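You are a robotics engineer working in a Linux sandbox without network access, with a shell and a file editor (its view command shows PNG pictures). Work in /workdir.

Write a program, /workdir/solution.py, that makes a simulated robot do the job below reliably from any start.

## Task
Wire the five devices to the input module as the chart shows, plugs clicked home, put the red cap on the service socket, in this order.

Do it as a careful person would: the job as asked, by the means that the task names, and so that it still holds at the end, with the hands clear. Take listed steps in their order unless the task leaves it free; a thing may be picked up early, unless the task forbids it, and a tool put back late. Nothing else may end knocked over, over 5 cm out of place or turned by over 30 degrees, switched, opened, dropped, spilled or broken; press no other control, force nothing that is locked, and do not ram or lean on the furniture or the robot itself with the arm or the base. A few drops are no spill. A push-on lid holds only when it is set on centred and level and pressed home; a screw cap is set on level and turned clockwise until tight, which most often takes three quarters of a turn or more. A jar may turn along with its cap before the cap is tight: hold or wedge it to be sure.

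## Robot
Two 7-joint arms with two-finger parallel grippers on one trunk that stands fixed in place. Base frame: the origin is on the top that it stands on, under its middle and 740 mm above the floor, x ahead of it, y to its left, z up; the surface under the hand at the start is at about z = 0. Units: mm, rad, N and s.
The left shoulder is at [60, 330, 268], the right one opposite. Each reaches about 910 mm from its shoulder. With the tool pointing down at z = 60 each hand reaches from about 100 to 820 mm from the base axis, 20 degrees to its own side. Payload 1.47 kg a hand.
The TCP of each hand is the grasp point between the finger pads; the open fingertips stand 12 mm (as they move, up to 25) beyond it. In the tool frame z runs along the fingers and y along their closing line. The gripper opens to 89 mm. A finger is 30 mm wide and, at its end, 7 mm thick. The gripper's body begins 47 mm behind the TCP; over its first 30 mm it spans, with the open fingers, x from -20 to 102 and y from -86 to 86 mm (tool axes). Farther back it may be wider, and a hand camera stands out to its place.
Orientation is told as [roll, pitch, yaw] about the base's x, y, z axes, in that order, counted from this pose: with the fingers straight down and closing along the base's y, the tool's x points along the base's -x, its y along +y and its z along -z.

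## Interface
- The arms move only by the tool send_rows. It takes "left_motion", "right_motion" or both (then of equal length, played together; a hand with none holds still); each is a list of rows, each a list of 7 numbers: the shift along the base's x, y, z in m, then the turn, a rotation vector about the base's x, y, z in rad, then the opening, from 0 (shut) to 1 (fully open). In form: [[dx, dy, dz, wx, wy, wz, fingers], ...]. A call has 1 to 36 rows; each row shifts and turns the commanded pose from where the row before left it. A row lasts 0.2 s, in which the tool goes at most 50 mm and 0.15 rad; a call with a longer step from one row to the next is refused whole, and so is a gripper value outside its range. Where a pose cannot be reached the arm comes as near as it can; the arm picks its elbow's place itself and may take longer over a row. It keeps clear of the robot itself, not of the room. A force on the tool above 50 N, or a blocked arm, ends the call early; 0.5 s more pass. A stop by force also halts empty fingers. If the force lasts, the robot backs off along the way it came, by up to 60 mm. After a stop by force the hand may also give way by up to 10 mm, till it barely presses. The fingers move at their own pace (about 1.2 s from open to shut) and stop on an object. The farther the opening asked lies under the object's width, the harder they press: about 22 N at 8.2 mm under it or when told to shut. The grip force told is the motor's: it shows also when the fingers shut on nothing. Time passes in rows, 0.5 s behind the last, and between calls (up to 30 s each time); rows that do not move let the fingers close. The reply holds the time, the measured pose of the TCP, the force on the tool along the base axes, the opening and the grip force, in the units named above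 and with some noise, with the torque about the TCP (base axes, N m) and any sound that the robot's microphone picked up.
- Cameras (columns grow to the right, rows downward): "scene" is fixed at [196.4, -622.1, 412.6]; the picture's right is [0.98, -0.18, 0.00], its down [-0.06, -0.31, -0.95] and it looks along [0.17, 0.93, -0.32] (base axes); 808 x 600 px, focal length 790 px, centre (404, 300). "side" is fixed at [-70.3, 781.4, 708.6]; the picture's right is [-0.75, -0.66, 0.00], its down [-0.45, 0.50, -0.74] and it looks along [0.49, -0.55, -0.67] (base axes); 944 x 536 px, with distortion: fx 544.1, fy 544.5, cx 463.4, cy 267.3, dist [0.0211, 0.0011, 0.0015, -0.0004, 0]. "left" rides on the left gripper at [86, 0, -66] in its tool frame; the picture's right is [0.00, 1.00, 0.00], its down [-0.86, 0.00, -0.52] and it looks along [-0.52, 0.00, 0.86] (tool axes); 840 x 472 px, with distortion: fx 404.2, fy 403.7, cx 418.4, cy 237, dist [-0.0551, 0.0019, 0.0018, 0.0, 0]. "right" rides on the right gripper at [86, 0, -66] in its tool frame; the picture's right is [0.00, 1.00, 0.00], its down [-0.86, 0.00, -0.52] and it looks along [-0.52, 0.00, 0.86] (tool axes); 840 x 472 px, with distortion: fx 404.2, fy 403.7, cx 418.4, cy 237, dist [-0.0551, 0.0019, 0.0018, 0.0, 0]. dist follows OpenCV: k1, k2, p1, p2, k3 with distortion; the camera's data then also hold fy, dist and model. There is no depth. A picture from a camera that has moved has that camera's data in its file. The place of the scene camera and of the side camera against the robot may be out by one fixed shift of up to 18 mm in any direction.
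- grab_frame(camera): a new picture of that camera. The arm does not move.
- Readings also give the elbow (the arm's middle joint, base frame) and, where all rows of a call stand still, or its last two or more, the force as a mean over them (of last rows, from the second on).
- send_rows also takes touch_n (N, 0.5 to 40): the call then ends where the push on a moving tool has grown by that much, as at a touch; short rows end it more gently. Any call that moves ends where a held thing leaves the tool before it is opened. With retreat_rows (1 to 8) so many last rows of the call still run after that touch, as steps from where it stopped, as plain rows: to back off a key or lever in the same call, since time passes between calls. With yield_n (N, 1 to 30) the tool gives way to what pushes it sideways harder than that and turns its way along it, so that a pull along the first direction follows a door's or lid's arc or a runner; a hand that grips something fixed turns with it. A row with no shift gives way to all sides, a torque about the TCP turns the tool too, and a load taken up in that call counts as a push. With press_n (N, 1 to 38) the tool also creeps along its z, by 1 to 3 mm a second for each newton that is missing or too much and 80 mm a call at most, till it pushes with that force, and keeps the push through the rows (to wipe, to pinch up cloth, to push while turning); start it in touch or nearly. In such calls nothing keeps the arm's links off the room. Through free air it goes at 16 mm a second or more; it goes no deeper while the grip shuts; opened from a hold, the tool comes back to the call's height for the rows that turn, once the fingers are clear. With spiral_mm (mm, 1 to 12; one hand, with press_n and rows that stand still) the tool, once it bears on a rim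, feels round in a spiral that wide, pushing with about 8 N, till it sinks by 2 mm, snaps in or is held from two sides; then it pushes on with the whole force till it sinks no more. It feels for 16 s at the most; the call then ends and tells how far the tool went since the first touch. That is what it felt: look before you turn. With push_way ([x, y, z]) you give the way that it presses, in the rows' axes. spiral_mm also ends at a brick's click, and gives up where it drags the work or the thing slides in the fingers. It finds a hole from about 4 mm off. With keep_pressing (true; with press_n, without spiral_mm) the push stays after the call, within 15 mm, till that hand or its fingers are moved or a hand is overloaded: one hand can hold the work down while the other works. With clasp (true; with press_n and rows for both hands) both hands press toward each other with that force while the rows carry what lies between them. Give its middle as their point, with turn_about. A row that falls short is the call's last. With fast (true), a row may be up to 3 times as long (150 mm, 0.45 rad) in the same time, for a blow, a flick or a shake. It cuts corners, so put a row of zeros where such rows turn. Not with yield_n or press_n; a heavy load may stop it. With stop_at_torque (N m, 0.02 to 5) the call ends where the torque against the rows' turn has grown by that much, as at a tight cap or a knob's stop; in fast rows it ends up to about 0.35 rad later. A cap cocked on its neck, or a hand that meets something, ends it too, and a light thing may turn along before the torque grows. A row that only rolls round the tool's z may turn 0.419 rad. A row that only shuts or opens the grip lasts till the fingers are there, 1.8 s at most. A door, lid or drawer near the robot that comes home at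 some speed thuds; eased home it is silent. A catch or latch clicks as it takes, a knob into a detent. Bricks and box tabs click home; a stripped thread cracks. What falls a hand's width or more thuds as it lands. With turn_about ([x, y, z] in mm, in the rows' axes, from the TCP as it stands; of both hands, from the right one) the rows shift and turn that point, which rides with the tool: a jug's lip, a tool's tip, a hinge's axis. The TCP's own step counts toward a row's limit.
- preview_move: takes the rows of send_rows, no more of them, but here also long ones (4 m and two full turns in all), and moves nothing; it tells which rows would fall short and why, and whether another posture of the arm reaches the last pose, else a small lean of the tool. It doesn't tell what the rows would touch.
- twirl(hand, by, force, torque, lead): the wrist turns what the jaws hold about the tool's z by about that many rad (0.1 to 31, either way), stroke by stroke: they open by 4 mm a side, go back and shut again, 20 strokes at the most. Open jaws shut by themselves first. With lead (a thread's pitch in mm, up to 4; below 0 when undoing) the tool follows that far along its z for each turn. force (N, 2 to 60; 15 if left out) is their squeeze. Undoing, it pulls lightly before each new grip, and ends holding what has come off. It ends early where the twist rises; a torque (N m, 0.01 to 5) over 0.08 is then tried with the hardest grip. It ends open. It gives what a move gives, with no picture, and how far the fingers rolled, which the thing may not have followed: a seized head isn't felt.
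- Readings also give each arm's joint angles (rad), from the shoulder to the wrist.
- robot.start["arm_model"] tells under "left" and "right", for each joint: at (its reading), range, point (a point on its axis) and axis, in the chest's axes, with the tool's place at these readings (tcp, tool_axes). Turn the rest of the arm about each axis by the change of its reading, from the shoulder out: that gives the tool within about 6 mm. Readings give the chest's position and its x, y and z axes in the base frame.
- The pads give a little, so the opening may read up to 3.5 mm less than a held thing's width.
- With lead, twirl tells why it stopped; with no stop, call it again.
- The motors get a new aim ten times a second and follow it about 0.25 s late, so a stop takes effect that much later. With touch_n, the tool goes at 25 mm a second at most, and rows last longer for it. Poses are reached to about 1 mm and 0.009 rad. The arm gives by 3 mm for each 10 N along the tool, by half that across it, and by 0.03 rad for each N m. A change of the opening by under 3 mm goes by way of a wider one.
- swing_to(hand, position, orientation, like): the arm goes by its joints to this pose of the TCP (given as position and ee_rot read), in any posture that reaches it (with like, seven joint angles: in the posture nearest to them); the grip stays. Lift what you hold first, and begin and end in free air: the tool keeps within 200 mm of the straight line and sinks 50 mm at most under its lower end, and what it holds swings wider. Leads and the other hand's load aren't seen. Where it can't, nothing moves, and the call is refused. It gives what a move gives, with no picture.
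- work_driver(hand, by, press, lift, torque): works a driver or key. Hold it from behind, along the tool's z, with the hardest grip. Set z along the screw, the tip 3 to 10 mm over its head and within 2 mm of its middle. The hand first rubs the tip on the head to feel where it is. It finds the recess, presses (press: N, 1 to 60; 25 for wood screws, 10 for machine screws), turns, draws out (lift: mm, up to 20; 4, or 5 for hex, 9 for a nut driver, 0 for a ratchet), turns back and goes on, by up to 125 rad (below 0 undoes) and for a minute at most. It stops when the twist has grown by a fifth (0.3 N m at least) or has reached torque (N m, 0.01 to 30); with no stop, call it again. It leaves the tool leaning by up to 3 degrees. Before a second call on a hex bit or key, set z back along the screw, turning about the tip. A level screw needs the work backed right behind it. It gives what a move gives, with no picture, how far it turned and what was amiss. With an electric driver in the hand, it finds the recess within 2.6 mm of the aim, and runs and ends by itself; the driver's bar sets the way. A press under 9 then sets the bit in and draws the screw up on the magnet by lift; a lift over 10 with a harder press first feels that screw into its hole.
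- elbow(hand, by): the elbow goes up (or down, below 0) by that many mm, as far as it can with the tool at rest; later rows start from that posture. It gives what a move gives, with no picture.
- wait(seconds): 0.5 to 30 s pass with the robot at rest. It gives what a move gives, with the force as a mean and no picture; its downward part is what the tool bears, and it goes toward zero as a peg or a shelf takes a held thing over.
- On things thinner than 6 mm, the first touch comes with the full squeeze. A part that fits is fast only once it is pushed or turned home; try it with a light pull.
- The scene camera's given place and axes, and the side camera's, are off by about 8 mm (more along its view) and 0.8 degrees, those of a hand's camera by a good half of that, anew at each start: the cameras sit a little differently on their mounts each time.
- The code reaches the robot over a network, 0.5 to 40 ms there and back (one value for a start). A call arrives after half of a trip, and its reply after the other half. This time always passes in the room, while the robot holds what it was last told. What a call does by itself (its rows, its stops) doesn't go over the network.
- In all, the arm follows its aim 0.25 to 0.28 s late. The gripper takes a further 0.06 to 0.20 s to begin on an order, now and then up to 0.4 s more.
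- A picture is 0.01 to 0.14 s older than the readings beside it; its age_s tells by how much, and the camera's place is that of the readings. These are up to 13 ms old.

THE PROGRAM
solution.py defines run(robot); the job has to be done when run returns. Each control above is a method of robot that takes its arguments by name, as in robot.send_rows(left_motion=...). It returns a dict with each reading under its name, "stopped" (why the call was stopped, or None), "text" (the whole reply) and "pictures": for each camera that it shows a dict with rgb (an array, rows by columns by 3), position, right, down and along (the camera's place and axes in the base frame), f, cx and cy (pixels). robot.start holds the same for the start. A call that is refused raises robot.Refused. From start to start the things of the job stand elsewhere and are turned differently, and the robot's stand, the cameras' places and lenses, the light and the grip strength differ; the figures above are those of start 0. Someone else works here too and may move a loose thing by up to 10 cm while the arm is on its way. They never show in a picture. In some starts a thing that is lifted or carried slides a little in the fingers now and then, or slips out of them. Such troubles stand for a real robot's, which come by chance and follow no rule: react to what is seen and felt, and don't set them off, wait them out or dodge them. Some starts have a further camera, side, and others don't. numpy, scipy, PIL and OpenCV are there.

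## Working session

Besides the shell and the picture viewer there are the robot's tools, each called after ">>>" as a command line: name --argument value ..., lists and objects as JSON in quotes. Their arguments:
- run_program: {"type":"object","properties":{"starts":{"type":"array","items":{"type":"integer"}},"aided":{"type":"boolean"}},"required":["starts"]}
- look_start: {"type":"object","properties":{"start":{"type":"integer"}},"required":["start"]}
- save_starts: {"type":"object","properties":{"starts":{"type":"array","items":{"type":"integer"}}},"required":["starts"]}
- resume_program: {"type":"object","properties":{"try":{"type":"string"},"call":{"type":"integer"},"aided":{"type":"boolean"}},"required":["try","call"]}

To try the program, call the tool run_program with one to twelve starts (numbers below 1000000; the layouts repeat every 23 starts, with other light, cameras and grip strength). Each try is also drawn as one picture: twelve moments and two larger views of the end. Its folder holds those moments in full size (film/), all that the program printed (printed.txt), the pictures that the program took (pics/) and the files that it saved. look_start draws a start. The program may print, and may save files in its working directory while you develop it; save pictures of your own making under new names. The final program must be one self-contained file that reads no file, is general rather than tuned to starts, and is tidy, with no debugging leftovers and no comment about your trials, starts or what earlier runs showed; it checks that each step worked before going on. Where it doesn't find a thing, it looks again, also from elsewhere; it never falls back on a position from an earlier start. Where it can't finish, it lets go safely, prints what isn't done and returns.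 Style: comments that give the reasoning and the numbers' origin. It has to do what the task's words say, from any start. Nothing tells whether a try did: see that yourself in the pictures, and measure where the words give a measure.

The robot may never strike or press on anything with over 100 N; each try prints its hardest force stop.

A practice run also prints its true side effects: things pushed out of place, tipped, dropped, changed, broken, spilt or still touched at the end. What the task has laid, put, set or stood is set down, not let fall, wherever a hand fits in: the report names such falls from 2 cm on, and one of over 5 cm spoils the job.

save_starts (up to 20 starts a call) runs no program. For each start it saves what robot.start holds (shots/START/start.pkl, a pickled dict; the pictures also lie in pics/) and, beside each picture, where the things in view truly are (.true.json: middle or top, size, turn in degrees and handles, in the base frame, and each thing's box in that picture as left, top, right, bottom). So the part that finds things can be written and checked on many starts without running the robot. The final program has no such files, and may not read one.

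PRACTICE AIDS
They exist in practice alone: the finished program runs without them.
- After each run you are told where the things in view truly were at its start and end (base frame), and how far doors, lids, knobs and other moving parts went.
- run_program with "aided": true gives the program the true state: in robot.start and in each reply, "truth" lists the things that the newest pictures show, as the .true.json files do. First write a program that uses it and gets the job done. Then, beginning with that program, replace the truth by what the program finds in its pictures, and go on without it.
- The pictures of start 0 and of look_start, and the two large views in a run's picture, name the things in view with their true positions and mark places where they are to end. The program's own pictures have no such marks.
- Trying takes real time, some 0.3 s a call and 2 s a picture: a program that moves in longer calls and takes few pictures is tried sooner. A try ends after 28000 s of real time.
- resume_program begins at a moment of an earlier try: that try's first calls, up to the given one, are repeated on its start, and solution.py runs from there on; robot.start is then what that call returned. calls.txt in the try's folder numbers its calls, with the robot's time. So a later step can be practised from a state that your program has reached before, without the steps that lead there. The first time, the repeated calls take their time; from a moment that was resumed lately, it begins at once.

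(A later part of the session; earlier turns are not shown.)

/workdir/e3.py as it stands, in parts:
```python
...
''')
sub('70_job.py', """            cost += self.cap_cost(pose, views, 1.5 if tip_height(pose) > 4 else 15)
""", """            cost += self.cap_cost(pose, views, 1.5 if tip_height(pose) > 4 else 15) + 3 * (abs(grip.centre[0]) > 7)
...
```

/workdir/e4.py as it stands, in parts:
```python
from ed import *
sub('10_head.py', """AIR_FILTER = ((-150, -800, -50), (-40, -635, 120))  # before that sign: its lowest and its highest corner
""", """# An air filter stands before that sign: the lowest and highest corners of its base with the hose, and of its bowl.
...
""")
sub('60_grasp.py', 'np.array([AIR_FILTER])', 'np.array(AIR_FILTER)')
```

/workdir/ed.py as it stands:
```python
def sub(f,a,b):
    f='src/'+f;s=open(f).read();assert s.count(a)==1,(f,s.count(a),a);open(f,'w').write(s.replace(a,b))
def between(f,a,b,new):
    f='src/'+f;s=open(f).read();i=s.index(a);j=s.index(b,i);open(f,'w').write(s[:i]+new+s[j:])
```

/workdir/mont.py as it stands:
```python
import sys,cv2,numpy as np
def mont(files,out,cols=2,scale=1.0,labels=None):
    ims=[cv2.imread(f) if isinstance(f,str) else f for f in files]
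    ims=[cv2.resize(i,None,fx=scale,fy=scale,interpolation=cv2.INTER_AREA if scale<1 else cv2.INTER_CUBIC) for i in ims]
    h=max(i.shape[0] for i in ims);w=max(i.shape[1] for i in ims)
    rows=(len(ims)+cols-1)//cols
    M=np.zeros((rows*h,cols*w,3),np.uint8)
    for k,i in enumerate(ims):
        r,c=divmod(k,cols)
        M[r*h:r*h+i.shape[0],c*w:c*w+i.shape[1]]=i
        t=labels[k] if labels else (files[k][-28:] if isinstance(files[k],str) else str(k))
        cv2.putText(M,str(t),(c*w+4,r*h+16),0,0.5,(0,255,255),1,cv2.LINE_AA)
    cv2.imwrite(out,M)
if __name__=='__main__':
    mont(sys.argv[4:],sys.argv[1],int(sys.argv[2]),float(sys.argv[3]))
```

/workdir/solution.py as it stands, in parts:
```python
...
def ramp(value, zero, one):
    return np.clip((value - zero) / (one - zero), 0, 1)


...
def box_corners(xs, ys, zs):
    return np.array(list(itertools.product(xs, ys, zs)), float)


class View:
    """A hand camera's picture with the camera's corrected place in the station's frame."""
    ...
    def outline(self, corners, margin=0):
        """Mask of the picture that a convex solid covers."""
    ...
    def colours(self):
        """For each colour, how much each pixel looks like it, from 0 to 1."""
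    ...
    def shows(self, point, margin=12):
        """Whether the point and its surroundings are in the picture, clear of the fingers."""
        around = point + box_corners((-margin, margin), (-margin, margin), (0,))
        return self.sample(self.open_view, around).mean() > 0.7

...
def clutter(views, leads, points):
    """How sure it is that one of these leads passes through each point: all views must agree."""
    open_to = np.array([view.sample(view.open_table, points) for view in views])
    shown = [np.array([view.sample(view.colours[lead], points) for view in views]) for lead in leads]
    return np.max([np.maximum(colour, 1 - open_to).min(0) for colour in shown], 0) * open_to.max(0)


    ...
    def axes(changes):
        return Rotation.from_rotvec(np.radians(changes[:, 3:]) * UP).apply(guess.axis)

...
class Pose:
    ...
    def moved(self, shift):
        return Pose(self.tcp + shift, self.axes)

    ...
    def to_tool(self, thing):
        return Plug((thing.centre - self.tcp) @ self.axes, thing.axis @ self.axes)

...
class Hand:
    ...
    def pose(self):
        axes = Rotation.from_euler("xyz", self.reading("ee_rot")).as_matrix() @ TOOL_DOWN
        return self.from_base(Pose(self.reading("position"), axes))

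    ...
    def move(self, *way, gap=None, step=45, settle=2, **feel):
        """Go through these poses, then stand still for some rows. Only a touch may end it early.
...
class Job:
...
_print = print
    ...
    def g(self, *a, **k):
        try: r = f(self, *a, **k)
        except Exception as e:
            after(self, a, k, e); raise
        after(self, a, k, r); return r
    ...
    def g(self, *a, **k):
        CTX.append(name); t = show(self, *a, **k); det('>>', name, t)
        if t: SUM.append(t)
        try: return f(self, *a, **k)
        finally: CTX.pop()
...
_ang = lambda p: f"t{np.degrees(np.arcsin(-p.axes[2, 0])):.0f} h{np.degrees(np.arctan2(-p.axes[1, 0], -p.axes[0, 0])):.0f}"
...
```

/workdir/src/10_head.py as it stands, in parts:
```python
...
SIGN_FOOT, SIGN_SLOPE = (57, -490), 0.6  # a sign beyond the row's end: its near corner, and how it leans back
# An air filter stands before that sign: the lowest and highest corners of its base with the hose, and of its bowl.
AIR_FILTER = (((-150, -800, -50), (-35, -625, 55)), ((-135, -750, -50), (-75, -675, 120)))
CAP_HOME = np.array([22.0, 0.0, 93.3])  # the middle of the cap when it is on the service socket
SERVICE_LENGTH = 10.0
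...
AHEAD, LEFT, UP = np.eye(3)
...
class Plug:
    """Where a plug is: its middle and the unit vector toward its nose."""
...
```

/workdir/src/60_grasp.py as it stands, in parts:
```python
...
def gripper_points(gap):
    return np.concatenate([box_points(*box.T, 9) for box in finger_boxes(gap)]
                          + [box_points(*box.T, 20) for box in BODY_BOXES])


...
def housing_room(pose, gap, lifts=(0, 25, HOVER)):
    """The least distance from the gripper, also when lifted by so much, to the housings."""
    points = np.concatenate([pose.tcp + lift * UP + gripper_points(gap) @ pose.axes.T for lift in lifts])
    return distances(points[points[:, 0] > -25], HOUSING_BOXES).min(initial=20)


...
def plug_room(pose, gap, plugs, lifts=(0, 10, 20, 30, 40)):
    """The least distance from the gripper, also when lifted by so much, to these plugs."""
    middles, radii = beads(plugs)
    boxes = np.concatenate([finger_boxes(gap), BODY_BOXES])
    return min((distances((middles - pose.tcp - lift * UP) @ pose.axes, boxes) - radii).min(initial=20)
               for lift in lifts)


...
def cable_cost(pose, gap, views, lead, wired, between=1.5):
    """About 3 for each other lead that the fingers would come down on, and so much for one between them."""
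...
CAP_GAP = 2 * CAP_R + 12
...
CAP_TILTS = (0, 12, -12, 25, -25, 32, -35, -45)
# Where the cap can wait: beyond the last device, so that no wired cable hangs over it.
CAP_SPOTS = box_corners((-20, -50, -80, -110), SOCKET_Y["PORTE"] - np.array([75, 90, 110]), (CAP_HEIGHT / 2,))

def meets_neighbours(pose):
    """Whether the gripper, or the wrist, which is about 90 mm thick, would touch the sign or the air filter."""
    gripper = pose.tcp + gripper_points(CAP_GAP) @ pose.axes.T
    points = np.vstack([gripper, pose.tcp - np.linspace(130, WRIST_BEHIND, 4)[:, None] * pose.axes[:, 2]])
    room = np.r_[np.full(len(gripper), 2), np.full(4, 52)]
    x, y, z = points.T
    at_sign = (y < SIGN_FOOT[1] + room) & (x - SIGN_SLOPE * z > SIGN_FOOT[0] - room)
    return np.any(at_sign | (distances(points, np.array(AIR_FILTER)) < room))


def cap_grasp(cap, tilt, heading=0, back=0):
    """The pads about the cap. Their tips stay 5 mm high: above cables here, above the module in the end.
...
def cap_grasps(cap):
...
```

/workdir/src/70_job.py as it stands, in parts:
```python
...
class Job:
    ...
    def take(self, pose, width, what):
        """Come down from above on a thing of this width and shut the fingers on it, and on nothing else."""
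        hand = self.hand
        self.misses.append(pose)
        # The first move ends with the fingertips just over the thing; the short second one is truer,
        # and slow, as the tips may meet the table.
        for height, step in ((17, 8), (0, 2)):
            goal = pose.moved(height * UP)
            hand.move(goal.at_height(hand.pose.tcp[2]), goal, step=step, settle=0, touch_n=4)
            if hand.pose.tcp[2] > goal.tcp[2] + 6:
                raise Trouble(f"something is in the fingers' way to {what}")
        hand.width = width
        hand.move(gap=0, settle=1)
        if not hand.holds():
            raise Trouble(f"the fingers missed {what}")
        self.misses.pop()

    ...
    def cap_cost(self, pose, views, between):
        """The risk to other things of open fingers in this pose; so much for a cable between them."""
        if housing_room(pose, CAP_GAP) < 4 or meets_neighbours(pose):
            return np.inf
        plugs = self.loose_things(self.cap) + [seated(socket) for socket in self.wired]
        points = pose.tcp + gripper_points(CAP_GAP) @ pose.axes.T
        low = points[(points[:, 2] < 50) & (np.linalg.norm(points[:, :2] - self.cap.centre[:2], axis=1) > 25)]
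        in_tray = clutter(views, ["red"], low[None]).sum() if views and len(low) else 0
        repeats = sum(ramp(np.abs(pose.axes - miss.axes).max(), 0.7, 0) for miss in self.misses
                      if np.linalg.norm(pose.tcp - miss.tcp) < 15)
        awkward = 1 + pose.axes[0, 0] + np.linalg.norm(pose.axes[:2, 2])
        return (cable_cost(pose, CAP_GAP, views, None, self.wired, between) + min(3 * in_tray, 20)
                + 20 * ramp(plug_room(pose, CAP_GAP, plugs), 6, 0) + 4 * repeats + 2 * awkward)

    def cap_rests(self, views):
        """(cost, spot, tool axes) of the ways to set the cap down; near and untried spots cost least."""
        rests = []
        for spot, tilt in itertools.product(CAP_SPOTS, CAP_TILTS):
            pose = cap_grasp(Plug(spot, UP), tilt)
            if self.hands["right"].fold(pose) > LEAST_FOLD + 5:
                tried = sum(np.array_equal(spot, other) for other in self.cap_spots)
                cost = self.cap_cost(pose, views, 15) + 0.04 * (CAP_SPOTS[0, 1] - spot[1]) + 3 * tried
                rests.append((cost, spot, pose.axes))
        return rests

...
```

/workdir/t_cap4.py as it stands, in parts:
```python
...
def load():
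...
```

```bash
cd /workdir && cat src/40_plan.py; python3 show.py 037_start1017 24,28,29,32,57,58,70,72 4 0.58; grep -h -A1 "TOUCH" runs/03[5-7]*/detail.txt | grep -c "passed its limit"; grep -h -A1 "TOUCH" runs/03[5-7]*/detail.txt | grep -E "o 1[3-6]\.[0-9] " | grep -v touch_n | wc -l; grep -h "passed its limit" runs/02[5-9]*/detail.txt runs/03*/detail.txt | grep -v PRINT | cut -c1-140
```

```text
# ---------------------------------------------------------------- the order of the plugs
#
# The leads are light and stiff, and a seated plug pops out when some 5 N bear on its tail. So the
# order matters: a wired cable hangs over what lies before its socket, a lead that is lifted drags
# the one on top of it, and a plug carried over the lead on top of its own twists the two together.
# Where no order avoids that, a plug is first staged: laid down before its own socket.

LYING, STAGED, WIRED = range(3)
LANE_X = -85.0  # plugs travel sideways with their middle here, the nose 10 mm behind wired tails
ALONG_PLUG = np.array([[NOSE], [14], [0], [-14]])


def staged(socket):
    return Plug(np.array([-80.0, SOCKET_Y[socket], NUT_R]), AHEAD)


def lead_course(first, second):
    """The lead from nose to nose, seen from above: a Bezier curve as long as the cable."""
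    t = np.linspace(0, 1, 48)[:, None]
    handles = np.arange(10.0, 300, 5)[:, None, None]
    a, b = first.at(TAIL), second.at(TAIL)
    curves = ((1 - t) ** 3 * a + 3 * (1 - t) ** 2 * t * (a - handles * first.axis)
              + 3 * (1 - t) * t ** 2 * (b - handles * second.axis) + t ** 3 * b)
    lengths = np.linalg.norm(np.diff(curves, axis=1), axis=2).sum(1)
    cable = curves[np.abs(lengths - CABLE_LENGTH).argmin()]
    return np.vstack([first.at(ALONG_PLUG), cable, second.at(ALONG_PLUG[::-1])])[:, :2]


def crossings(line, other):
    """Where along a polyline, from 0 to 1, another one crosses it."""
    line, other = line @ (1, 1j), other @ (1, 1j)
    side = lambda a, b: ((b[None] - a[:-1, None]) * np.diff(a).conj()[:, None]).imag > 0
    first, second = side(line, other), side(other, line)
    crossed = (first[:, 1:] != first[:, :-1]) & (second[:, 1:] != second[:, :-1]).T
    return np.nonzero(crossed)[0] / (len(line) - 1)


def finger_cost(plug, course, wired):
    """How badly another lead, with these ends wired, is in the way of fingers that take this plug."""
    offset = course - plug.at(-6)[:2]
    along = unit(plug.axis[:2])
    # The open fingers cover 34 x 44 mm of the table; at the height of a socket they are wider.
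    inside = np.minimum(17 - np.abs(offset @ along), 22 - np.abs(offset @ (-along[1], along[0])))
    run = np.concatenate([[0], np.cumsum(np.linalg.norm(np.diff(course, axis=0), axis=1))])
    from_end = np.array([run, run[-1] - run])
    on_plug, from_socket = from_end.min(0) < 50, np.where(np.array(wired)[:, None], from_end, np.inf).min(0)
    inside += np.where(on_plug, NUT_R, CABLE_R) + 8 * ramp(from_socket, 110, 60)
    weight = 3 + 5 * np.maximum(on_plug, ramp(from_socket, 230, 130)) + 8 * ramp(from_socket, 90, 60)
    return (weight * ramp(inside, -10, 8) ** 2).max()


def carry_path(start, goal):
    return np.array([start.centre[:2], (LANE_X, start.centre[1]), (LANE_X, goal.centre[1]), goal.centre[:2]])


def plan_moves(plugs, wired):
    """For each move (socket, STAGED or WIRED) that can come next, the least cost of the whole job.

    plugs gives for every socket the plug meant for it. This is dynamic programming over the
    3^10 states of the ten plugs. The costs rank the risks: 2.5 for handling a plug once more,
    about 3 for disturbing a loose cable, 8 and more for bearing on a plug or on a wired cable.
    """
    sockets = [socket for pair in CHART.values() for socket in pair]
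    leads = list(CHART)
    poses = [(plugs[socket], staged(socket), seated(socket)) for socket in sockets]
    now = [WIRED if socket in wired else LYING for socket in sockets]
    pairs = list(itertools.product(range(3), repeat=2))
    courses = [{(a, b): lead_course(poses[2 * k][a], poses[2 * k + 1][b]) for a, b in pairs} for k in range(5)]

    @functools.cache
    def crossed(end, state, mate, j, other):
        """Where lead j crosses this end's lead, from 0 at this end to 1 at its mate."""
        k, second = divmod(end, 2)
        own = courses[k][mate, state][::-1] if second else courses[k][state, mate]
        return crossings(own, courses[j][other])

    def burial(end, mate, j, other):
        """How near its plug lead j lies over an end that has not been moved, from 0 (not at all) to 1."""
        covers, at_present = poses[end][LYING].covers, (now[2 * j], now[2 * j + 1])
        nearness = lambda mate, other: ramp(crossed(end, LYING, mate, j, other).min(initial=1), 0.6, 0.1)
        if other == at_present:
            return ramp(covers.get(leads[j], np.inf), 220, 20)
        # What is moved comes to lie on top, unless this end is on top of it already.
        return nearness(mate, other) * (leads[j] in covers or nearness(now[end ^ 1], at_present) == 0)

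    @functools.cache
    def in_the_way(end, state, j, other):
        return finger_cost(poses[end][state], courses[j][other], [mode == WIRED for mode in other])

    def spread(table, ends):
        """A table over the states of some plugs, shaped to broadcast over those of all ten."""
        return table.transpose(np.argsort(ends)).reshape([3 if end in ends else 1 for end in range(10)])

    def move_cost(end, start, goal):
        beside = [finger_cost(poses[end][start], mate.at(ALONG_PLUG)[:, :2], (False, False)) for mate in poses[end ^ 1]]
        total = spread(np.float32(beside) + 2.5 * (goal == STAGED), (end ^ 1,))
        path = carry_path(poses[end][start], poses[end][goal])
        for j in set(range(5)) - {end // 2}:
            table = np.zeros((3, 3, 3), np.float32)
            for other in pairs:
                passes = len(crossings(path, courses[j][other])) > 0
                fingers = in_the_way(end, start, j, other) + (goal == STAGED) * in_the_way(end, goal, j, other)
                for mate in range(3):
                    over = passes or len(crossed(end, goal, mate, j, other)) > len(crossed(end, start, mate, j, other))
                    buried = burial(end, mate, j, other) * (start == LYING)
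                    twists, drags = 7 * over * np.sqrt(buried), 3 * buried ** 2 * (other != (WIRED, WIRED))
                    table[(mate, *other)] = fingers + 1.5 * over + twists + drags
            total = total + spread(table, (end ^ 1, 2 * j, 2 * j + 1))
        return total

    moves = {(end, start, goal): move_cost(end, start, goal) for end in range(10) if sockets[end] not in wired
             for start, goal in itertools.combinations(range(3), 2)}
    where = lambda end, state: (slice(None),) * end + (slice(state, state + 1),)
    remaining = np.full((3,) * 10, np.inf, np.float32)
    remaining[(WIRED,) * 10] = 0
    for _ in range(20):  # no plan has more moves
        for (end, start, goal), cost in moves.items():
            here = remaining[where(end, start)]
            np.minimum(here, cost + remaining[where(end, goal)], out=here)
    at = lambda end, state: (*now[:end], state, *now[end + 1:])
    return {(sockets[end], goal): float(cost[at(end, 0)] + remaining[at(end, goal)])
            for (end, start, goal), cost in moves.items() if start == LYING}


1
145
   l 469.2 [-157.1  215.4   26.8] e  f [-0.4  0.7 -0.2] o 15.6  ['stopped in row 1 (left hand): the force on the tool passed its limit at 50
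   r 595.3 [  -8.8 -441.9   73.6] e [ 0.8 -1.9 15.9] f [-0.1 -1.1  5.3] o 4.0  ['head pan, tilt: [0.248, 1.108]', 'stopped in row 1 (right h
   r 598.7 [ -78.9 -442.4   80. ] e [ 6.1 -0.5 38.4] f [-0.7  0.1  0. ] o 3.1  ['head pan, tilt: [0.248, 1.108]', 'stopped in row 2 (right h
```

View /workdir/v/a.png

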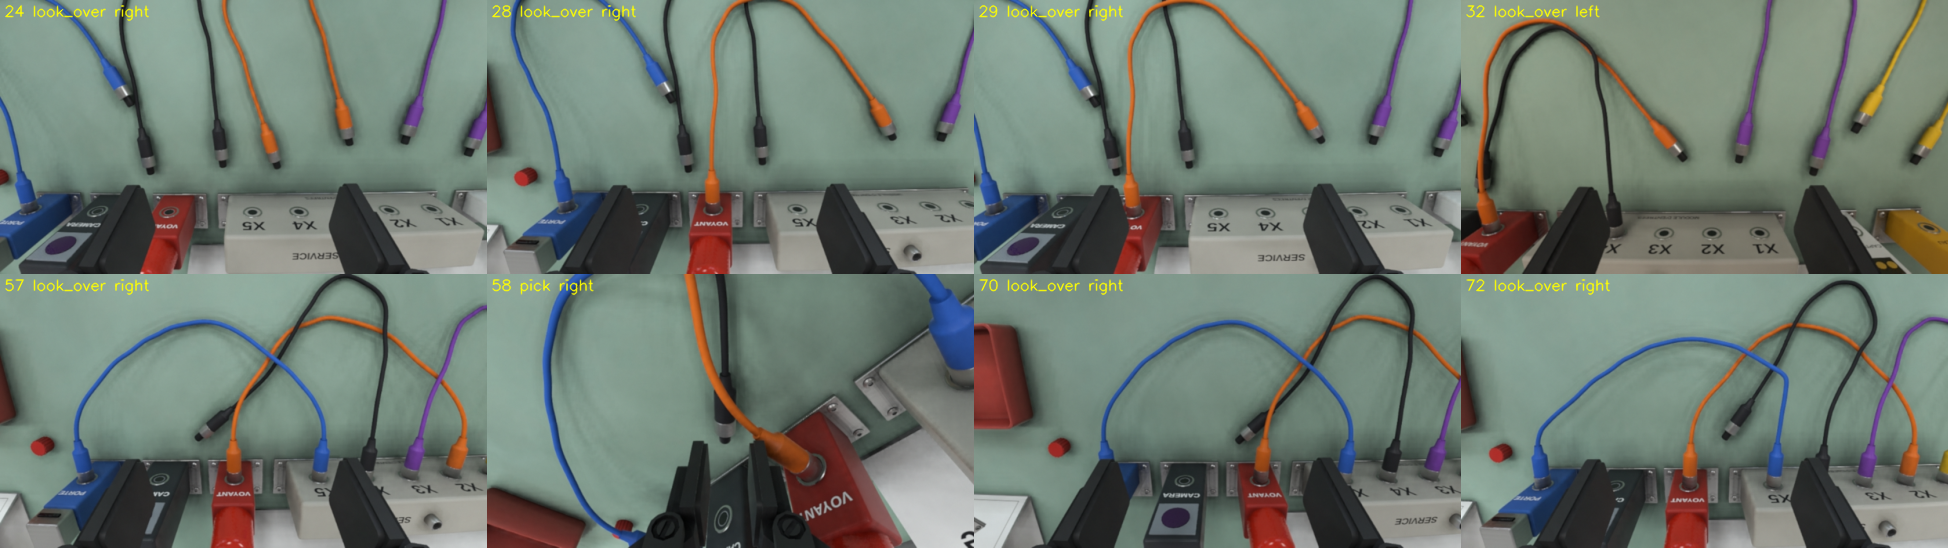

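```bash
cd /workdir && cat > t_tray.py <<'EOF'
import pickle,cv2,numpy as np,time,glob
from solution import *
import solution as S
from scipy.optimize import minimize
from mont import mont
def view(e):
    c=dict(e['cam']); c['rgb']=cv2.imdecode(c['rgb'],1); return View(c,e['opening'],e['cal'])
for run in ('037_start1011','037_start1013','037_start1016','037_start1007'):
    L=pickle.load(open(f'runs/{run}/log.pkl','rb'))
    V=[view(e) for e in L if e['hand']=='right' and e['tag'] in ('look_over','scan_half') and e['p'][1]<-300]
    V=[v for v in V if v.shows(np.array([-110,-510,30.]),45)]
    V=V[:3]+V[-4:]
    def cost(p):
        x0,x1,y0,y1,h,fl=p; c=0
        pts=np.vstack([box_corners((x0,x1),(y0,y1),(h,)),box_corners((x0+fl,x1-fl),(y0+fl,y1-fl),(0,))])
        for v in V:
            m=v.outline(pts); near=v.outline(box_corners((-180,-45),(-580,-445),(0,40)))
            c+=(np.abs(m-v.colours['red'])*near*v.open_view).sum()
        return c
    r=minimize(cost,[-160,-60,-560,-460,35,3],method='Powell',options=dict(maxfev=500)); S._print(run,len(V),r.x)
EOF
python3 t_tray.py
```

```text
037_start1011 7 [-164.8  -60.  -562.1 -458.2   35.9    3. ]
037_start1013 7 [-164.3  -56.9 -563.3 -458.6   35.     3. ]
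037_start1016 7 [-163.6  -56.9 -565.5 -459.8   35.1    3. ]
037_start1007 7 [-163.8  -56.4 -563.6 -458.3   34.9    3. ]
```

```bash
cd /workdir && grep -n -B9 -A2 "PRINT Setback: the right hand would come" runs/037_start1016/detail.txt | cut -c1-200 | head -50; echo; grep -n -B9 -A2 "PRINT Setback: stopped in row 1 (right hand): the force" runs/037_start1015/detail.txt | cut -c1-220;  grep -n -B6 -A3 "PRINT Setback: stopped" runs/037_start1007/detail.txt | cut -c1-220
```

```text
986-   r 1065.3 [ -90.3 -422.3   49.9] e [-0.3 -0.5 -0.5] f [-0.6  0.2  0.4] o 31.3 {'touch_n': 4} 
987-   r 1067.8 [ -90.  -422.1   33.9] e [ 0.  -0.3  0.5] f [-0.2  0.2  0.9] o 31.3 {'touch_n': 4} 
988-   r 1069.2 [ -89.9 -422.1   34. ] e  f [-0.1  0.6  0. ] o 19.0  
989-   r 1073.7 [ -36.3 -424.4   54.4] e [ 0.9  0.6 -0. ] f [-0.1  0.2  0. ] o 19.0  
990->> put_down 
991-   r 1074.5 [ -36.8 -425.9   43.6] e [ 0.4 -0.9 -0.8] f [ 0.3 -0.7 -0.8] o 19.0  
992-   r 1076.2 [ -39.2 -425.1   30.9] e [-2.  -0.1  0.5] f [-0.4  0.6  0.7] o 19.0 {'touch_n': 4} 
993-   r 1077.7 [ -39.2 -425.1   30.7] e  f [-0.2  0.   0.4] o 29.1  
994-   r 1077.7 [ -39.2 -425.1   30.7] e [ 28.7  -0.2 -59.6] f [-0.2  0.   0.4] o 29.1  
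995:PRINT Setback: the right hand would come too near its shoulder.
996->> recover 
997-   r 1079.6 [ -39.8 -424.2  175.6] e [-0.6  0.9  0.6] f [-0.1  0.2  0. ] o 29.1  
--
1129-   r 1207.7 [ -21.  -459.2   49.5] e [-0.4  0.4 -0.9] f [-0.1  0.  -0.8] o 31.1 {'touch_n': 4} 
1130-   r 1210.2 [ -20.6 -459.3   33.5] e [-0.   0.3  0.1] f [ 0.1 -0.5 -0.4] o 31.1 {'touch_n': 4} 
1131-   r 1211.6 [ -20.5 -459.4   33.4] e  f [1.8 0.1 0. ] o 18.9  
1132-   r 1217.2 [ -37.8 -424.9   57.8] e [0.1 0.1 1.2] f [0.5 0.7 0.2] o 18.9  
1133->> put_down 
1134-   r 1217.9 [ -37.9 -425.2   46.9] e [-0.  -0.2  0.3] f [ 0.1 -0.7  0.3] o 18.9  
1135-   r 1219.7 [ -37.5 -425.2   32.2] e [ 0.4 -0.2 -0.4] f [ 0.4 -0.8 -0.2] o 18.9 {'touch_n': 4} 
1136-   r 1220.8 [ -37.7 -425.1   31.6] e  f [ 0.2  0.  -0.5] o 28.7  
1137-   r 1220.8 [ -37.7 -425.1   31.6] e [ 28.6   0.  -59.7] f [ 0.2  0.  -0.5] o 28.7  
1138:PRINT Setback: the right hand would come too near its shoulder.
1139->> recover 
1140-   r 1222.8 [ -37.6 -424.7  175.2] e [0.1 0.4 0.2] f [ 0.1  0.  -0.9] o 28.7  
--
1489-   r 1501.0 [ -44.4 -425.8   46.7] e [ 0.8 -0.5 -0.2] f [ 0.7 -0.5 -0.2] o 31.2 {'touch_n': 4} 
1490-   r 1503.6 [ -44.9 -425.5   30. ] e [ 0.3 -0.2  0.1] f [ 0.1 -0.2 -0.1] o 31.2 {'touch_n': 4} 
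1491-   r 1504.9 [ -44.9 -425.5   30. ] e  f [-0.3  0.2  0.1] o 18.9  
1492-   r 1508.8 [ -35.8 -423.7   53.3] e [0.1 1.3 0.1] f [ 0.3 -0.4  1. ] o 18.9  
1493->> put_down 
1494-   r 1509.6 [ -35.5 -425.3   43.3] e [ 0.4 -0.3 -0.3] f [-1.   0.2 -0.1] o 18.9  
1495-   r 1511.3 [ -37.  -425.7   29.4] e [-1.1 -0.7 -0.2] f [-0.7  0.4  0.1] o 18.9 {'touch_n': 4} 
1496-   r 1512.8 [ -37.  -426.    29.4] e  f [ 0.9 -0.1  0.3] o 28.5  
1497-   r 1512.8 [ -37.  -426.    29.4] e [ 28.5   0.  -59.7] f [ 0.9 -0.1  0.3] o 28.5  
1498:PRINT Setback: the right hand would come too near its shoulder.
1499->> recover 
1500-   r 1514.7 [ -36.5 -425.7  175.5] e [0.5 0.3 0.5] f [-0.7  0.6  0.3] o 28.5  

556-   r 583.5 [ -56.3 -276.2   83.6] e [-0.2  1.3 -1.4] f [ 0.  -0.1 -0.8] o 30.9  ['head pan, tilt: [0.248, 1.108]']
557-   pic 75 pick_cap
558-   fit_cap 3 [ -37.4 -277.6    7.9] -90 0.87 moved [-0.  -0.   0.1]
559-   r 586.0 [ -55.9 -278.6   48.7] e [ 0.2 -1.1 -1.3] f [ 0.6  0.6 -0.2] o 30.9 {'touch_n': 4} ['head pan, tilt: [0.248, 1.108]']
560-   r 588.3 [ -56.3 -277.3   33.3] e [-0.2  0.2  0.3] f [ 0.5 -0.7  0. ] o 30.9 {'touch_n': 4} ['head pan, tilt: [0.248, 1.108]']
561-   r 589.7 [ -56.6 -275.9   34. ] e  f [ 0.  -0.1  0.7] o 18.0  ['head pan, tilt: [0.248, 1.108]']
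562-   r 594.4 [  -9.7 -441.7   74.7] e [-0.1 -1.7  7. ] f [-4.7 -2.8 23.2] o 3.5  ['head pan, tilt: [0.248, 1.108]', 'heard: pop, pop']
563->> put_down 
564-   r 595.3 [  -8.8 -441.9   73.6] e [ 0.8 -1.9 15.9] f [-0.1 -1.1  5.3] o 4.0  ['head pan, tilt: [0.248, 1.108]', 'stopped in row 1 (right hand): the force on the tool passed its limit at 50 N (the readings are from 
565:PRINT Setback: stopped in row 1 (right hand): the force on the tool passed its limit at 50 N (the readings are from after the stop); the commanded pose is now the measured one.
566->> recover 
567-   r 597.8 [ -83.9 -441.8   80.8] e [1.1 0.1 7.2] f [-3.  -2.5 25.2] o 3.6  ['head pan, tilt: [0.248, 1.108]']
131-   pic 26 pick
132-   r 169.3 [-133.8  -27.5   44.4] e [1.6 1.  0.9] f [1.1 0.1 0.3] o 24.8 {'touch_n': 4} 
133-   r 172.2 [-135.2  -29.7   27.3] e [ 0.2 -1.2  0.8] f [ 0.  -1.4  0.4] o 24.8 {'touch_n': 4} ['stopped in row 10 (right hand): TOUCH']
134-   r 173.6 [-135.2  -29.6   27.5] e  f [0.5 0.4 0.6] o 15.7  
135->> plug_in 
136-   r 175.5 [-84.8   1.   73.3] e [-25.3   1.    8.8] f [ 0.3 -0.1 -0.3] o 0.0  ['stopped in row 7 (right hand): the held thing left the tool']
137:PRINT Setback: stopped in row 7 (right hand): the held thing left the tool; the commanded pose is now the measured one.
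138->> recover 
139-   r 177.2 [-86.9   2.1 176.8] e [-2.1  1.1  1.8] f [-0.2 -0.4  0.1] o 0.0  
140-   choice ('X1', '(-142,189,8 h34 p-1 s0.96)', 2)
--
1039-   pic 127 pick_cap
1040-   fit_cap 3 [ -64.2 -389.3    7.7] -90 0.92 moved [-0.1  0.2  0. ]
1041-   r 1011.5 [ -72.2 -391.3   50.3] e [-1.8 -0.3 -0.1] f [0.8 0.5 0.6] o 30.8 {'touch_n': 4} 
1042-   r 1014.0 [ -68.3 -390.3   33.9] e [2.1 0.7 0.5] f [-0.1 -0.3  0. ] o 30.8 {'touch_n': 4} 
1043-   r 1015.4 [ -68.2 -390.3   33.9] e  f [0.1 0.1 0.3] o 18.9  
1044-   r 1017.6 [ -85.5 -390.2   84.1] e [-86.1  49.8  30.5] f [ 0.1 -0.1  0. ] o 0.3  ['stopped in row 9 (right hand): the held thing left the tool']
1045:PRINT Setback: stopped in row 9 (right hand): the held thing left the tool; the commanded pose is now the measured one.
1046->> recover 
1047-   r 1019.1 [ -85.  -390.8  175.3] e [ 0.5 -0.6  0.3] f [-0.3  0.6  0.1] o 0.3  
1048-   r 1020.7 [-152.3 -516.6  327.8] e [-2.2  3.3 -2.1] f [ 0.   0.  -0.9] o 0.3  
```

```bash
cd /workdir && cat > e5.py <<'EOF'
from ed import *
between('10_head.py', '# An air filter stands before', 'CAP_HOME =', """# Before that sign stand a tray and an air filter, with its base and its bowl: their lowest and highest corners.
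NEIGHBOURS = np.array([((-164, -564, -50), (-57, -458, 35)), ((-150, -800, -50), (-35, -625, 55)),
                       ((-135, -750, -50), (-75, -675, 120))], float)
""")
sub('60_grasp.py', 'np.array(AIR_FILTER)', 'NEIGHBOURS')
sub('60_grasp.py', 'would touch the sign or the air filter."""', 'would touch what stands beyond the row."""')
sub('70_job.py', """        points = pose.tcp + gripper_points(CAP_GAP) @ pose.axes.T
        low = points[(points[:, 2] < 50) & (np.linalg.norm(points[:, :2] - self.cap.centre[:2], axis=1) > 25)]
        in_tray = clutter(views, ["red"], low[None]).sum() if views and len(low) else 0
""", "")
sub('70_job.py', """        return (cable_cost(pose, CAP_GAP, views, None, self.wired, between) + min(3 * in_tray, 20)
""", """        return (cable_cost(pose, CAP_GAP, views, None, self.wired, between)
""")
sub('70_job.py', """        hand.width = width
        hand.move(gap=0, settle=1)
""", """        if hand.reply["stopped"]:  # the tips swing out by 0.5 mm as they shut, and would jam on the table
            hand.move(hand.pose.moved(0.8 * UP), settle=0)
        hand.width = width
        hand.move(gap=0, settle=1)
""")
EOF
python3 e5.py && ./build.sh && python3 chk.py; python3 - <<'EOF'
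import sys; sys.path.insert(0,'/workdir')
from solution import *
import solution as S
for spot in CAP_SPOTS:
    S._print(spot,[t for t in CAP_TILTS if not meets_neighbours(cap_grasp(Plug(spot,UP),t))])
for c in ((-90,-425),(-110,-440),(-60,-440),(-45,-470),(-150,-440)):
    cap=Plug(np.array([*c,7.7]),UP); G=[g for g in cap_grasps(cap) if not meets_neighbours(g)]
    S._print(c,len(G),[(S._ang(g),round(g.to_tool(cap).centre[0])) for g in G if g.axes[2,2]<-0.99])
EOF
grep -h "^stock 10" runs/02[5-9]*/sum.txt runs/03*/sum.txt | grep -o "([-0-9]*,[-0-9]*,[0-9]* h0 p90" | sort -t, -k2 -n | uniq | head -12
```

```text
undefined set()
unused set()
attr? set()
long [] 1972
[ -20.  -425.     7.7] [0, 12, -12, 25, -25, -35, -45]
[ -20.  -440.     7.7] [0, 12, -12, 25, -25, -35]
[ -20.  -460.     7.7] [0, 12, -12, 25, -25, -35]
[ -50.  -425.     7.7] [0, 12, -12, 25, -25, -35, -45]
[ -50.  -440.     7.7] []
[ -50.  -460.     7.7] []
[ -80.  -425.     7.7] [0, 12, -12, 25, -25, -35, -45]
[ -80.  -440.     7.7] []
[ -80.  -460.     7.7] []
[-110.  -425.     7.7] [0, 12, -12, 25, -25]
[-110.  -440.     7.7] []
[-110.  -460.     7.7] []
(-90, -425) 108 [('t-0 h-90', 0), ('t-0 h-75', 0), ('t-0 h-60', 0), ('t-0 h-45', 0), ('t-0 h-30', 0), ('t-0 h-15', 0), ('t-0 h-0', 0), ('t-0 h15', 0), ('t-0 h30', 0), ('t-0 h45', 0), ('t-0 h60', 0), ('t-0 h75', 0), ('t-0 h90', 0), ('t-0 h-90', 9), ('t-0 h-90', -9), ('t-0 h-75', 9), ('t-0 h-75', -9), ('t-0 h-60', -9), ('t-0 h-45', -9), ('t-0 h-30', -9), ('t-0 h-15', -9), ('t-0 h-0', 9), ('t-0 h-0', -9), ('t-0 h15', 9), ('t-0 h30', 9), ('t-0 h45', 9), ('t-0 h60', 9), ('t-0 h75', 9), ('t-0 h75', -9), ('t-0 h90', 9), ('t-0 h90', -9)]
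(-110, -440) 15 [('t-0 h-90', 0), ('t-0 h90', 0), ('t-0 h-90', -9), ('t-0 h-75', -9), ('t-0 h75', 9), ('t-0 h90', 9)]
(-60, -440) 22 [('t-0 h-90', 0), ('t-0 h75', 0), ('t-0 h90', 0), ('t-0 h-90', -9), ('t-0 h-75', -9), ('t-0 h45', 9), ('t-0 h60', 9), ('t-0 h75', 9), ('t-0 h90', 9)]
(-45, -470) 2 [('t-0 h-0', 9), ('t-0 h15', 9)]
(-150, -440) 17 [('t-0 h-90', 0), ('t-0 h90', 0), ('t-0 h-90', -9), ('t-0 h-75', -9), ('t-0 h-60', -9), ('t-0 h75', 9), ('t-0 h90', 9)]
(14,-452,8 h0 p90
(12,-451,8 h0 p90
(14,-451,8 h0 p90
(14,-450,8 h0 p90
(-18,-444,8 h0 p90
(-19,-444,8 h0 p90
(-94,-426,8 h0 p90
(-131,-425,8 h0 p90
(-29,-425,8 h0 p90
(-94,-425,8 h0 p90
(-149,-420,8 h0 p90
(-184,-418,8 h0 p90
```

```bash
cd /workdir && python3 - <<'EOF'
from ed import *
sub('60_grasp.py', 'np.array([75, 90, 110])', 'np.array([70, 90, 110])')
sub('70_job.py', """                cost = self.cap_cost(pose, views, 15) + 0.04 * (CAP_SPOTS[0, 1] - spot[1]) + 3 * tried
""", """                cost = self.cap_cost(pose, views, 15) + 0.04 * (CAP_SPOTS[0, 1] - spot[1]) + 3 * tried
""")
EOF
./build.sh && python3 - <<'EOF'
import sys; sys.path.insert(0,'/workdir')
from solution import *
import solution as S
for spot in CAP_SPOTS:
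    S._print(spot,[t for t in CAP_TILTS if not meets_neighbours(cap_grasp(Plug(spot,UP),t)) and housing_room(cap_grasp(Plug(spot,UP),t),CAP_GAP)>=4])
EOF
sed -n '/def cap_cost/,/def cap_ways/p' src/70_job.py; python3 show.py 037_start1013 72,73,80,81 2 0.8
```

```text
[ -20.  -420.     7.7] [12, 25, 32]
[ -20.  -440.     7.7] [0, 12, -12, 25, -25, -35]
[ -20.  -460.     7.7] [0, 12, -12, 25, -25, -35]
[ -50.  -420.     7.7] [0, 12, -12, 25]
[ -50.  -440.     7.7] []
[ -50.  -460.     7.7] []
[ -80.  -420.     7.7] [0, 12, -12, 25, -25]
[ -80.  -440.     7.7] []
[ -80.  -460.     7.7] []
[-110.  -420.     7.7] [0, 12, -12, 25, -25]
[-110.  -440.     7.7] []
[-110.  -460.     7.7] []
    def cap_cost(self, pose, views, between):
        """The risk to other things of open fingers in this pose; so much for a cable between them."""
        if housing_room(pose, CAP_GAP) < 4 or meets_neighbours(pose):
            return np.inf
        plugs = self.loose_things(self.cap) + [seated(socket) for socket in self.wired]
        repeats = sum(ramp(np.abs(pose.axes - miss.axes).max(), 0.7, 0) for miss in self.misses
                      if np.linalg.norm(pose.tcp - miss.tcp) < 15)
        awkward = 1 + pose.axes[0, 0] + np.linalg.norm(pose.axes[:2, 2])
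        return (cable_cost(pose, CAP_GAP, views, None, self.wired, between)
                + 20 * ramp(plug_room(pose, CAP_GAP, plugs), 6, 0) + 4 * repeats + 2 * awkward)

    def cap_rests(self, views):
        """(cost, spot, tool axes) of the ways to set the cap down; near and untried spots cost least."""
        rests = []
        for spot, tilt in itertools.product(CAP_SPOTS, CAP_TILTS):
            pose = cap_grasp(Plug(spot, UP), tilt)
            if self.hands["right"].fold(pose) > LEAST_FOLD + 5:
                tried = sum(np.array_equal(spot, other) for other in self.cap_spots)
                cost = self.cap_cost(pose, views, 15) + 0.04 * (CAP_SPOTS[0, 1] - spot[1]) + 3 * tried
                rests.append((cost, spot, pose.axes))
        return rests

    def cap_ways(self, views, rests=None):
```

View /workdir/v/a.png

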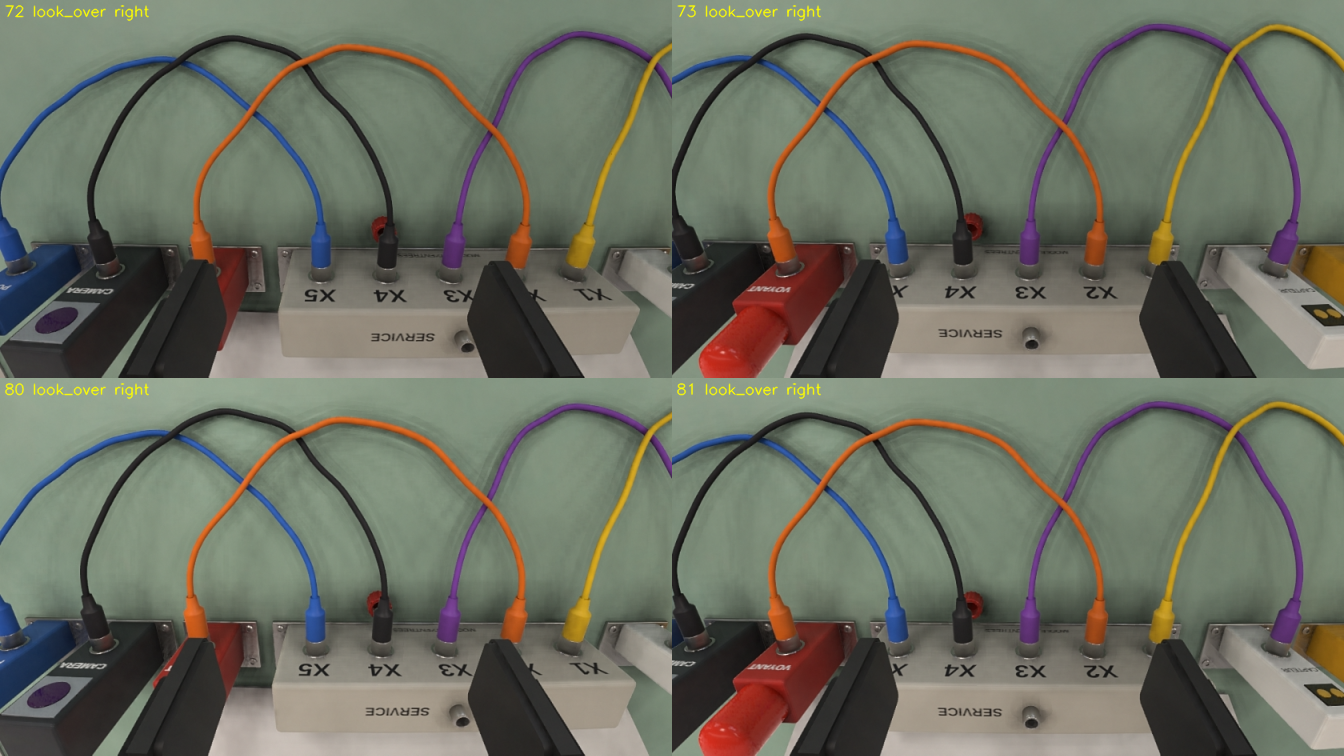

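```bash
cd /workdir && python3 - <<'EOF'
from ed import *
sub('60_grasp.py', 'np.array([70, 90, 110])', 'np.array([75, 90, 110])')
sub('70_job.py', """        return (cable_cost(pose, CAP_GAP, views, None, self.wired, between)
                + 20 * ramp(plug_room(pose, CAP_GAP, plugs), 6, 0) + 4 * repeats + 2 * awkward)
""", """        return (cable_cost(pose, CAP_GAP, views, None, self.wired, between)
                + 20 * ramp(plug_room(pose, CAP_GAP, plugs), 6, 0) + 4 * repeats + 2 * awkward)
""")
EOF
./build.sh final && python3 chk.py; tail -5 solution.py; diff -r src_036 src; rm -rf src_038; cp -r src src_038; md5sum solution.py
```

```text
undefined set()
unused set()
attr? set()
long [] 1972

def run(robot):
    job = Job(robot)
    job.do()
    job.finish()
diff -r src_036/10_head.py src/10_head.py
39a40,42
> # Before that sign stand a tray and an air filter, with its base and its bowl: their lowest and highest corners.
> NEIGHBOURS = np.array([((-164, -564, -50), (-57, -458, 35)), ((-150, -800, -50), (-35, -625, 55)),
>                        ((-135, -750, -50), (-75, -675, 120))], float)
diff -r src_036/30_find.py src/30_find.py
114c114
< BENCH_X, BENCH_Y = np.arange(-350.0, 40), np.arange(-520.0, 480)  # where loose things may lie
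---
> BENCH_X, BENCH_Y = np.arange(-350.0, 130), np.arange(-700.0, 500)  # where loose things may lie
132c132
<         for row, column in peaks(disc_mean(from_above(view, lead, 10), 5), 0.62, 9)[:6]:
---
>         for row, column in peaks(disc_mean(from_above(view, lead, 10)[BENCH_X < HOUSING_DEPTH], 5), 0.62, 9)[:6]:
286a287,288
>     # It can roll past the row's ends, but red that shows behind the row belongs to the row.
>     free = (BENCH_X[:, None] < 10) | (BENCH_Y < min(SOCKET_Y.values()) - 35) | (BENCH_Y > max(SOCKET_Y.values()) + 35)
290c292
<         for row, column in peaks(disc_mean(red, 9) - disc_mean(red, 26), 0.45, 15)[:4]:
---
>         for row, column in peaks((disc_mean(red, 9) - disc_mean(red, 26)) * free, 0.45, 15)[:4]:
diff -r src_036/50_hand.py src/50_hand.py
43a44,48
> def by_its_ends(grip):
>     """Whether a thing, given in the tool's frame, lies along the line on which the fingers close."""
>     return abs(grip.axis[1]) > 0.7
> 
> 
56a62
>         self.width = 0.0  # of the thing that the fingers were last to take
90,92c96,98
<     def holds(self, width):
<         """Whether the shut fingers stand as they do on a thing of this width."""
<         return width - 2 < self.reading("opening") < width + 2.5
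---
>     def holds(self):
>         """Whether the shut fingers stand as they do on that thing."""
>         return self.width - 2 < self.reading("opening") < self.width + 2.5
97c103
<         return Plug(grip.centre * (1, 0, 1), unit(grip.axis * (1, 0, 1)))
---
>         return Plug(grip.centre * (1, 0, 1), unit(grip.axis * ((0, 1, 0) if by_its_ends(grip) else (1, 0, 1))))
diff -r src_036/60_grasp.py src/60_grasp.py
217,220c217,224
< def meets_sign(pose):
<     """Whether the wrist, which is about 90 mm thick, would touch the sign."""
<     x, y, z = pose.tcp - WRIST_BEHIND * pose.axes[:, 2]
<     return y < SIGN_FOOT[1] + 45 and x - SIGN_SLOPE * z > SIGN_FOOT[0] - 55
---
> def meets_neighbours(pose):
>     """Whether the gripper, or the wrist, which is about 90 mm thick, would touch what stands beyond the row."""
>     gripper = pose.tcp + gripper_points(CAP_GAP) @ pose.axes.T
>     points = np.vstack([gripper, pose.tcp - np.linspace(130, WRIST_BEHIND, 4)[:, None] * pose.axes[:, 2]])
>     room = np.r_[np.full(len(gripper), 2), np.full(4, 52)]
>     x, y, z = points.T
>     at_sign = (y < SIGN_FOOT[1] + room) & (x - SIGN_SLOPE * z > SIGN_FOOT[0] - room)
>     return np.any(at_sign | (distances(points, NEIGHBOURS) < room))
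223,224c227,228
< def cap_grasp(cap, tilt, heading=0):
<     """The pads across the cap. Their tips stay 5 mm high: above cables here, above the module in the end.
---
> def cap_grasp(cap, tilt, heading=0, back=0):
>     """The pads about the cap. Their tips stay 5 mm high: above cables here, above the module in the end.
226c230,231
<     A tilted pad comes low at one corner only, so that side takes the cap; for one on its side, lower still.
---
>     A tilted pad comes low at one corner only, so that side takes the cap, unless the pads are to be
>     set back by some length; for a cap on its side they come lower still.
228,229c233,234
<     low_side = np.sign(tilt) * aim(0, 0, 0, tilt, heading).axes[:, 0]
<     return over_thing(cap.centre - 5 * low_side, tilt, heading, 20, 1.5 if tilt and on_its_side(cap) else 5)
---
>     point = cap.centre + (back or -5 * np.sign(tilt)) * aim(0, 0, 0, tilt, heading).axes[:, 0]
>     return over_thing(point, tilt, heading, 20, 1.5 if tilt and on_its_side(cap) else 5)
234c239,240
<         options = [(tilt, cap.heading + flip) for tilt in CAP_TILTS for flip in (-180, 0, 180)]
---
>         headings = cap.heading + np.arange(-270, 271, 90)
>         options = list(itertools.product(CAP_TILTS, headings[1::2]))
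236,237c242,246
<         options = [(tilt, heading) for tilt in CAP_TILTS if abs(tilt) < 30 for heading in range(-90, 91, 15)]
<     return [cap_grasp(cap, tilt, heading) for tilt, heading in options if abs(heading) < 115]
---
>         headings = range(-90, 91, 15)
>         options = [(tilt, heading) for tilt in CAP_TILTS if abs(tilt) < 30 for heading in headings]
>     # A cap that has come to lie against something leaves room only for the pads' edges, or only at its ends.
>     options += itertools.product((0, 10, 20), headings, (-9, 9))
>     return [cap_grasp(cap, *option) for option in options if abs(option[1]) < 115]
diff -r src_036/70_job.py src/70_job.py
197a198,200
>         if hand.reply["stopped"]:  # the tips swing out by 0.5 mm as they shut, and would jam on the table
>             hand.move(hand.pose.moved(0.8 * UP), settle=0)
>         hand.width = width
199c202
<         if not hand.holds(width):
---
>         if not hand.holds():
212c215,216
<         hand.move(gap=float(hand.reading("opening")) + 10, settle=1)
---
>         # A thing may have slipped up between the fingers' links; it has to come out down here as well.
>         hand.move(gap=max(float(hand.reading("opening")), hand.width) + 10, settle=1)
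220c224
<     def push_home(self, way, width):
---
>     def push_home(self, way):
222c226
<         if not self.hand.holds(width):
---
>         if not self.hand.holds():
228c232
<             if not heard(self.hand.reply, "snap") and not self.hand.holds(width):
---
>             if not heard(self.hand.reply, "snap") and not self.hand.holds():
293,294c297,298
<                 options.append((grasp, [grasp.pose.at_height(TRAVEL_Z), grasp.pose, clear,
<                                         *carrying_way(grasp.grip, clear, end, roll)]))
---
>                 way = carrying_way(grasp.grip, clear, end, roll)
>                 options.append((grasp, [grasp.pose.at_height(TRAVEL_Z), grasp.pose, clear, *way]))
455c459
<             if self.push_home(AHEAD, 2 * NUT_R):
---
>             if self.push_home(AHEAD):
480c484
<         if housing_room(pose, CAP_GAP) < 4 or meets_sign(pose):
---
>         if housing_room(pose, CAP_GAP) < 4 or meets_neighbours(pose):
483,485d486
<         points = pose.tcp + gripper_points(CAP_GAP) @ pose.axes.T
<         low = points[(points[:, 2] < 50) & (np.linalg.norm(points[:, :2] - self.cap.centre[:2], axis=1) > 25)]
<         in_tray = clutter(views, ["red"], low[None]).sum() if views and len(low) else 0
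489c490
<         return (cable_cost(pose, CAP_GAP, views, None, self.wired, between) + min(3 * in_tray, 20)
---
>         return (cable_cost(pose, CAP_GAP, views, None, self.wired, between)
515c516
<             cost += self.cap_cost(pose, views, 1.5 if tip_height(pose) > 4 else 15)
---
>             cost += self.cap_cost(pose, views, 1.5 if tip_height(pose) > 4 else 15) + 3 * (abs(grip.centre[0]) > 7)
559c560,561
<         self.take(pose.moved((now.centre - self.cap.centre) * (1, 1, 0)), 2 * CAP_R, "the cap")
---
>         width = CAP_HEIGHT if by_its_ends(pose.to_tool(now)) else 2 * CAP_R
>         self.take(pose.moved((now.centre - self.cap.centre) * (1, 1, 0)), width, "the cap")
576c578
<             self.cap_pressed = self.push_home(-UP, 2 * CAP_R)
---
>             self.cap_pressed = self.push_home(-UP)
b93be9931bce3f01a9b263b61ec5b684  solution.py
```

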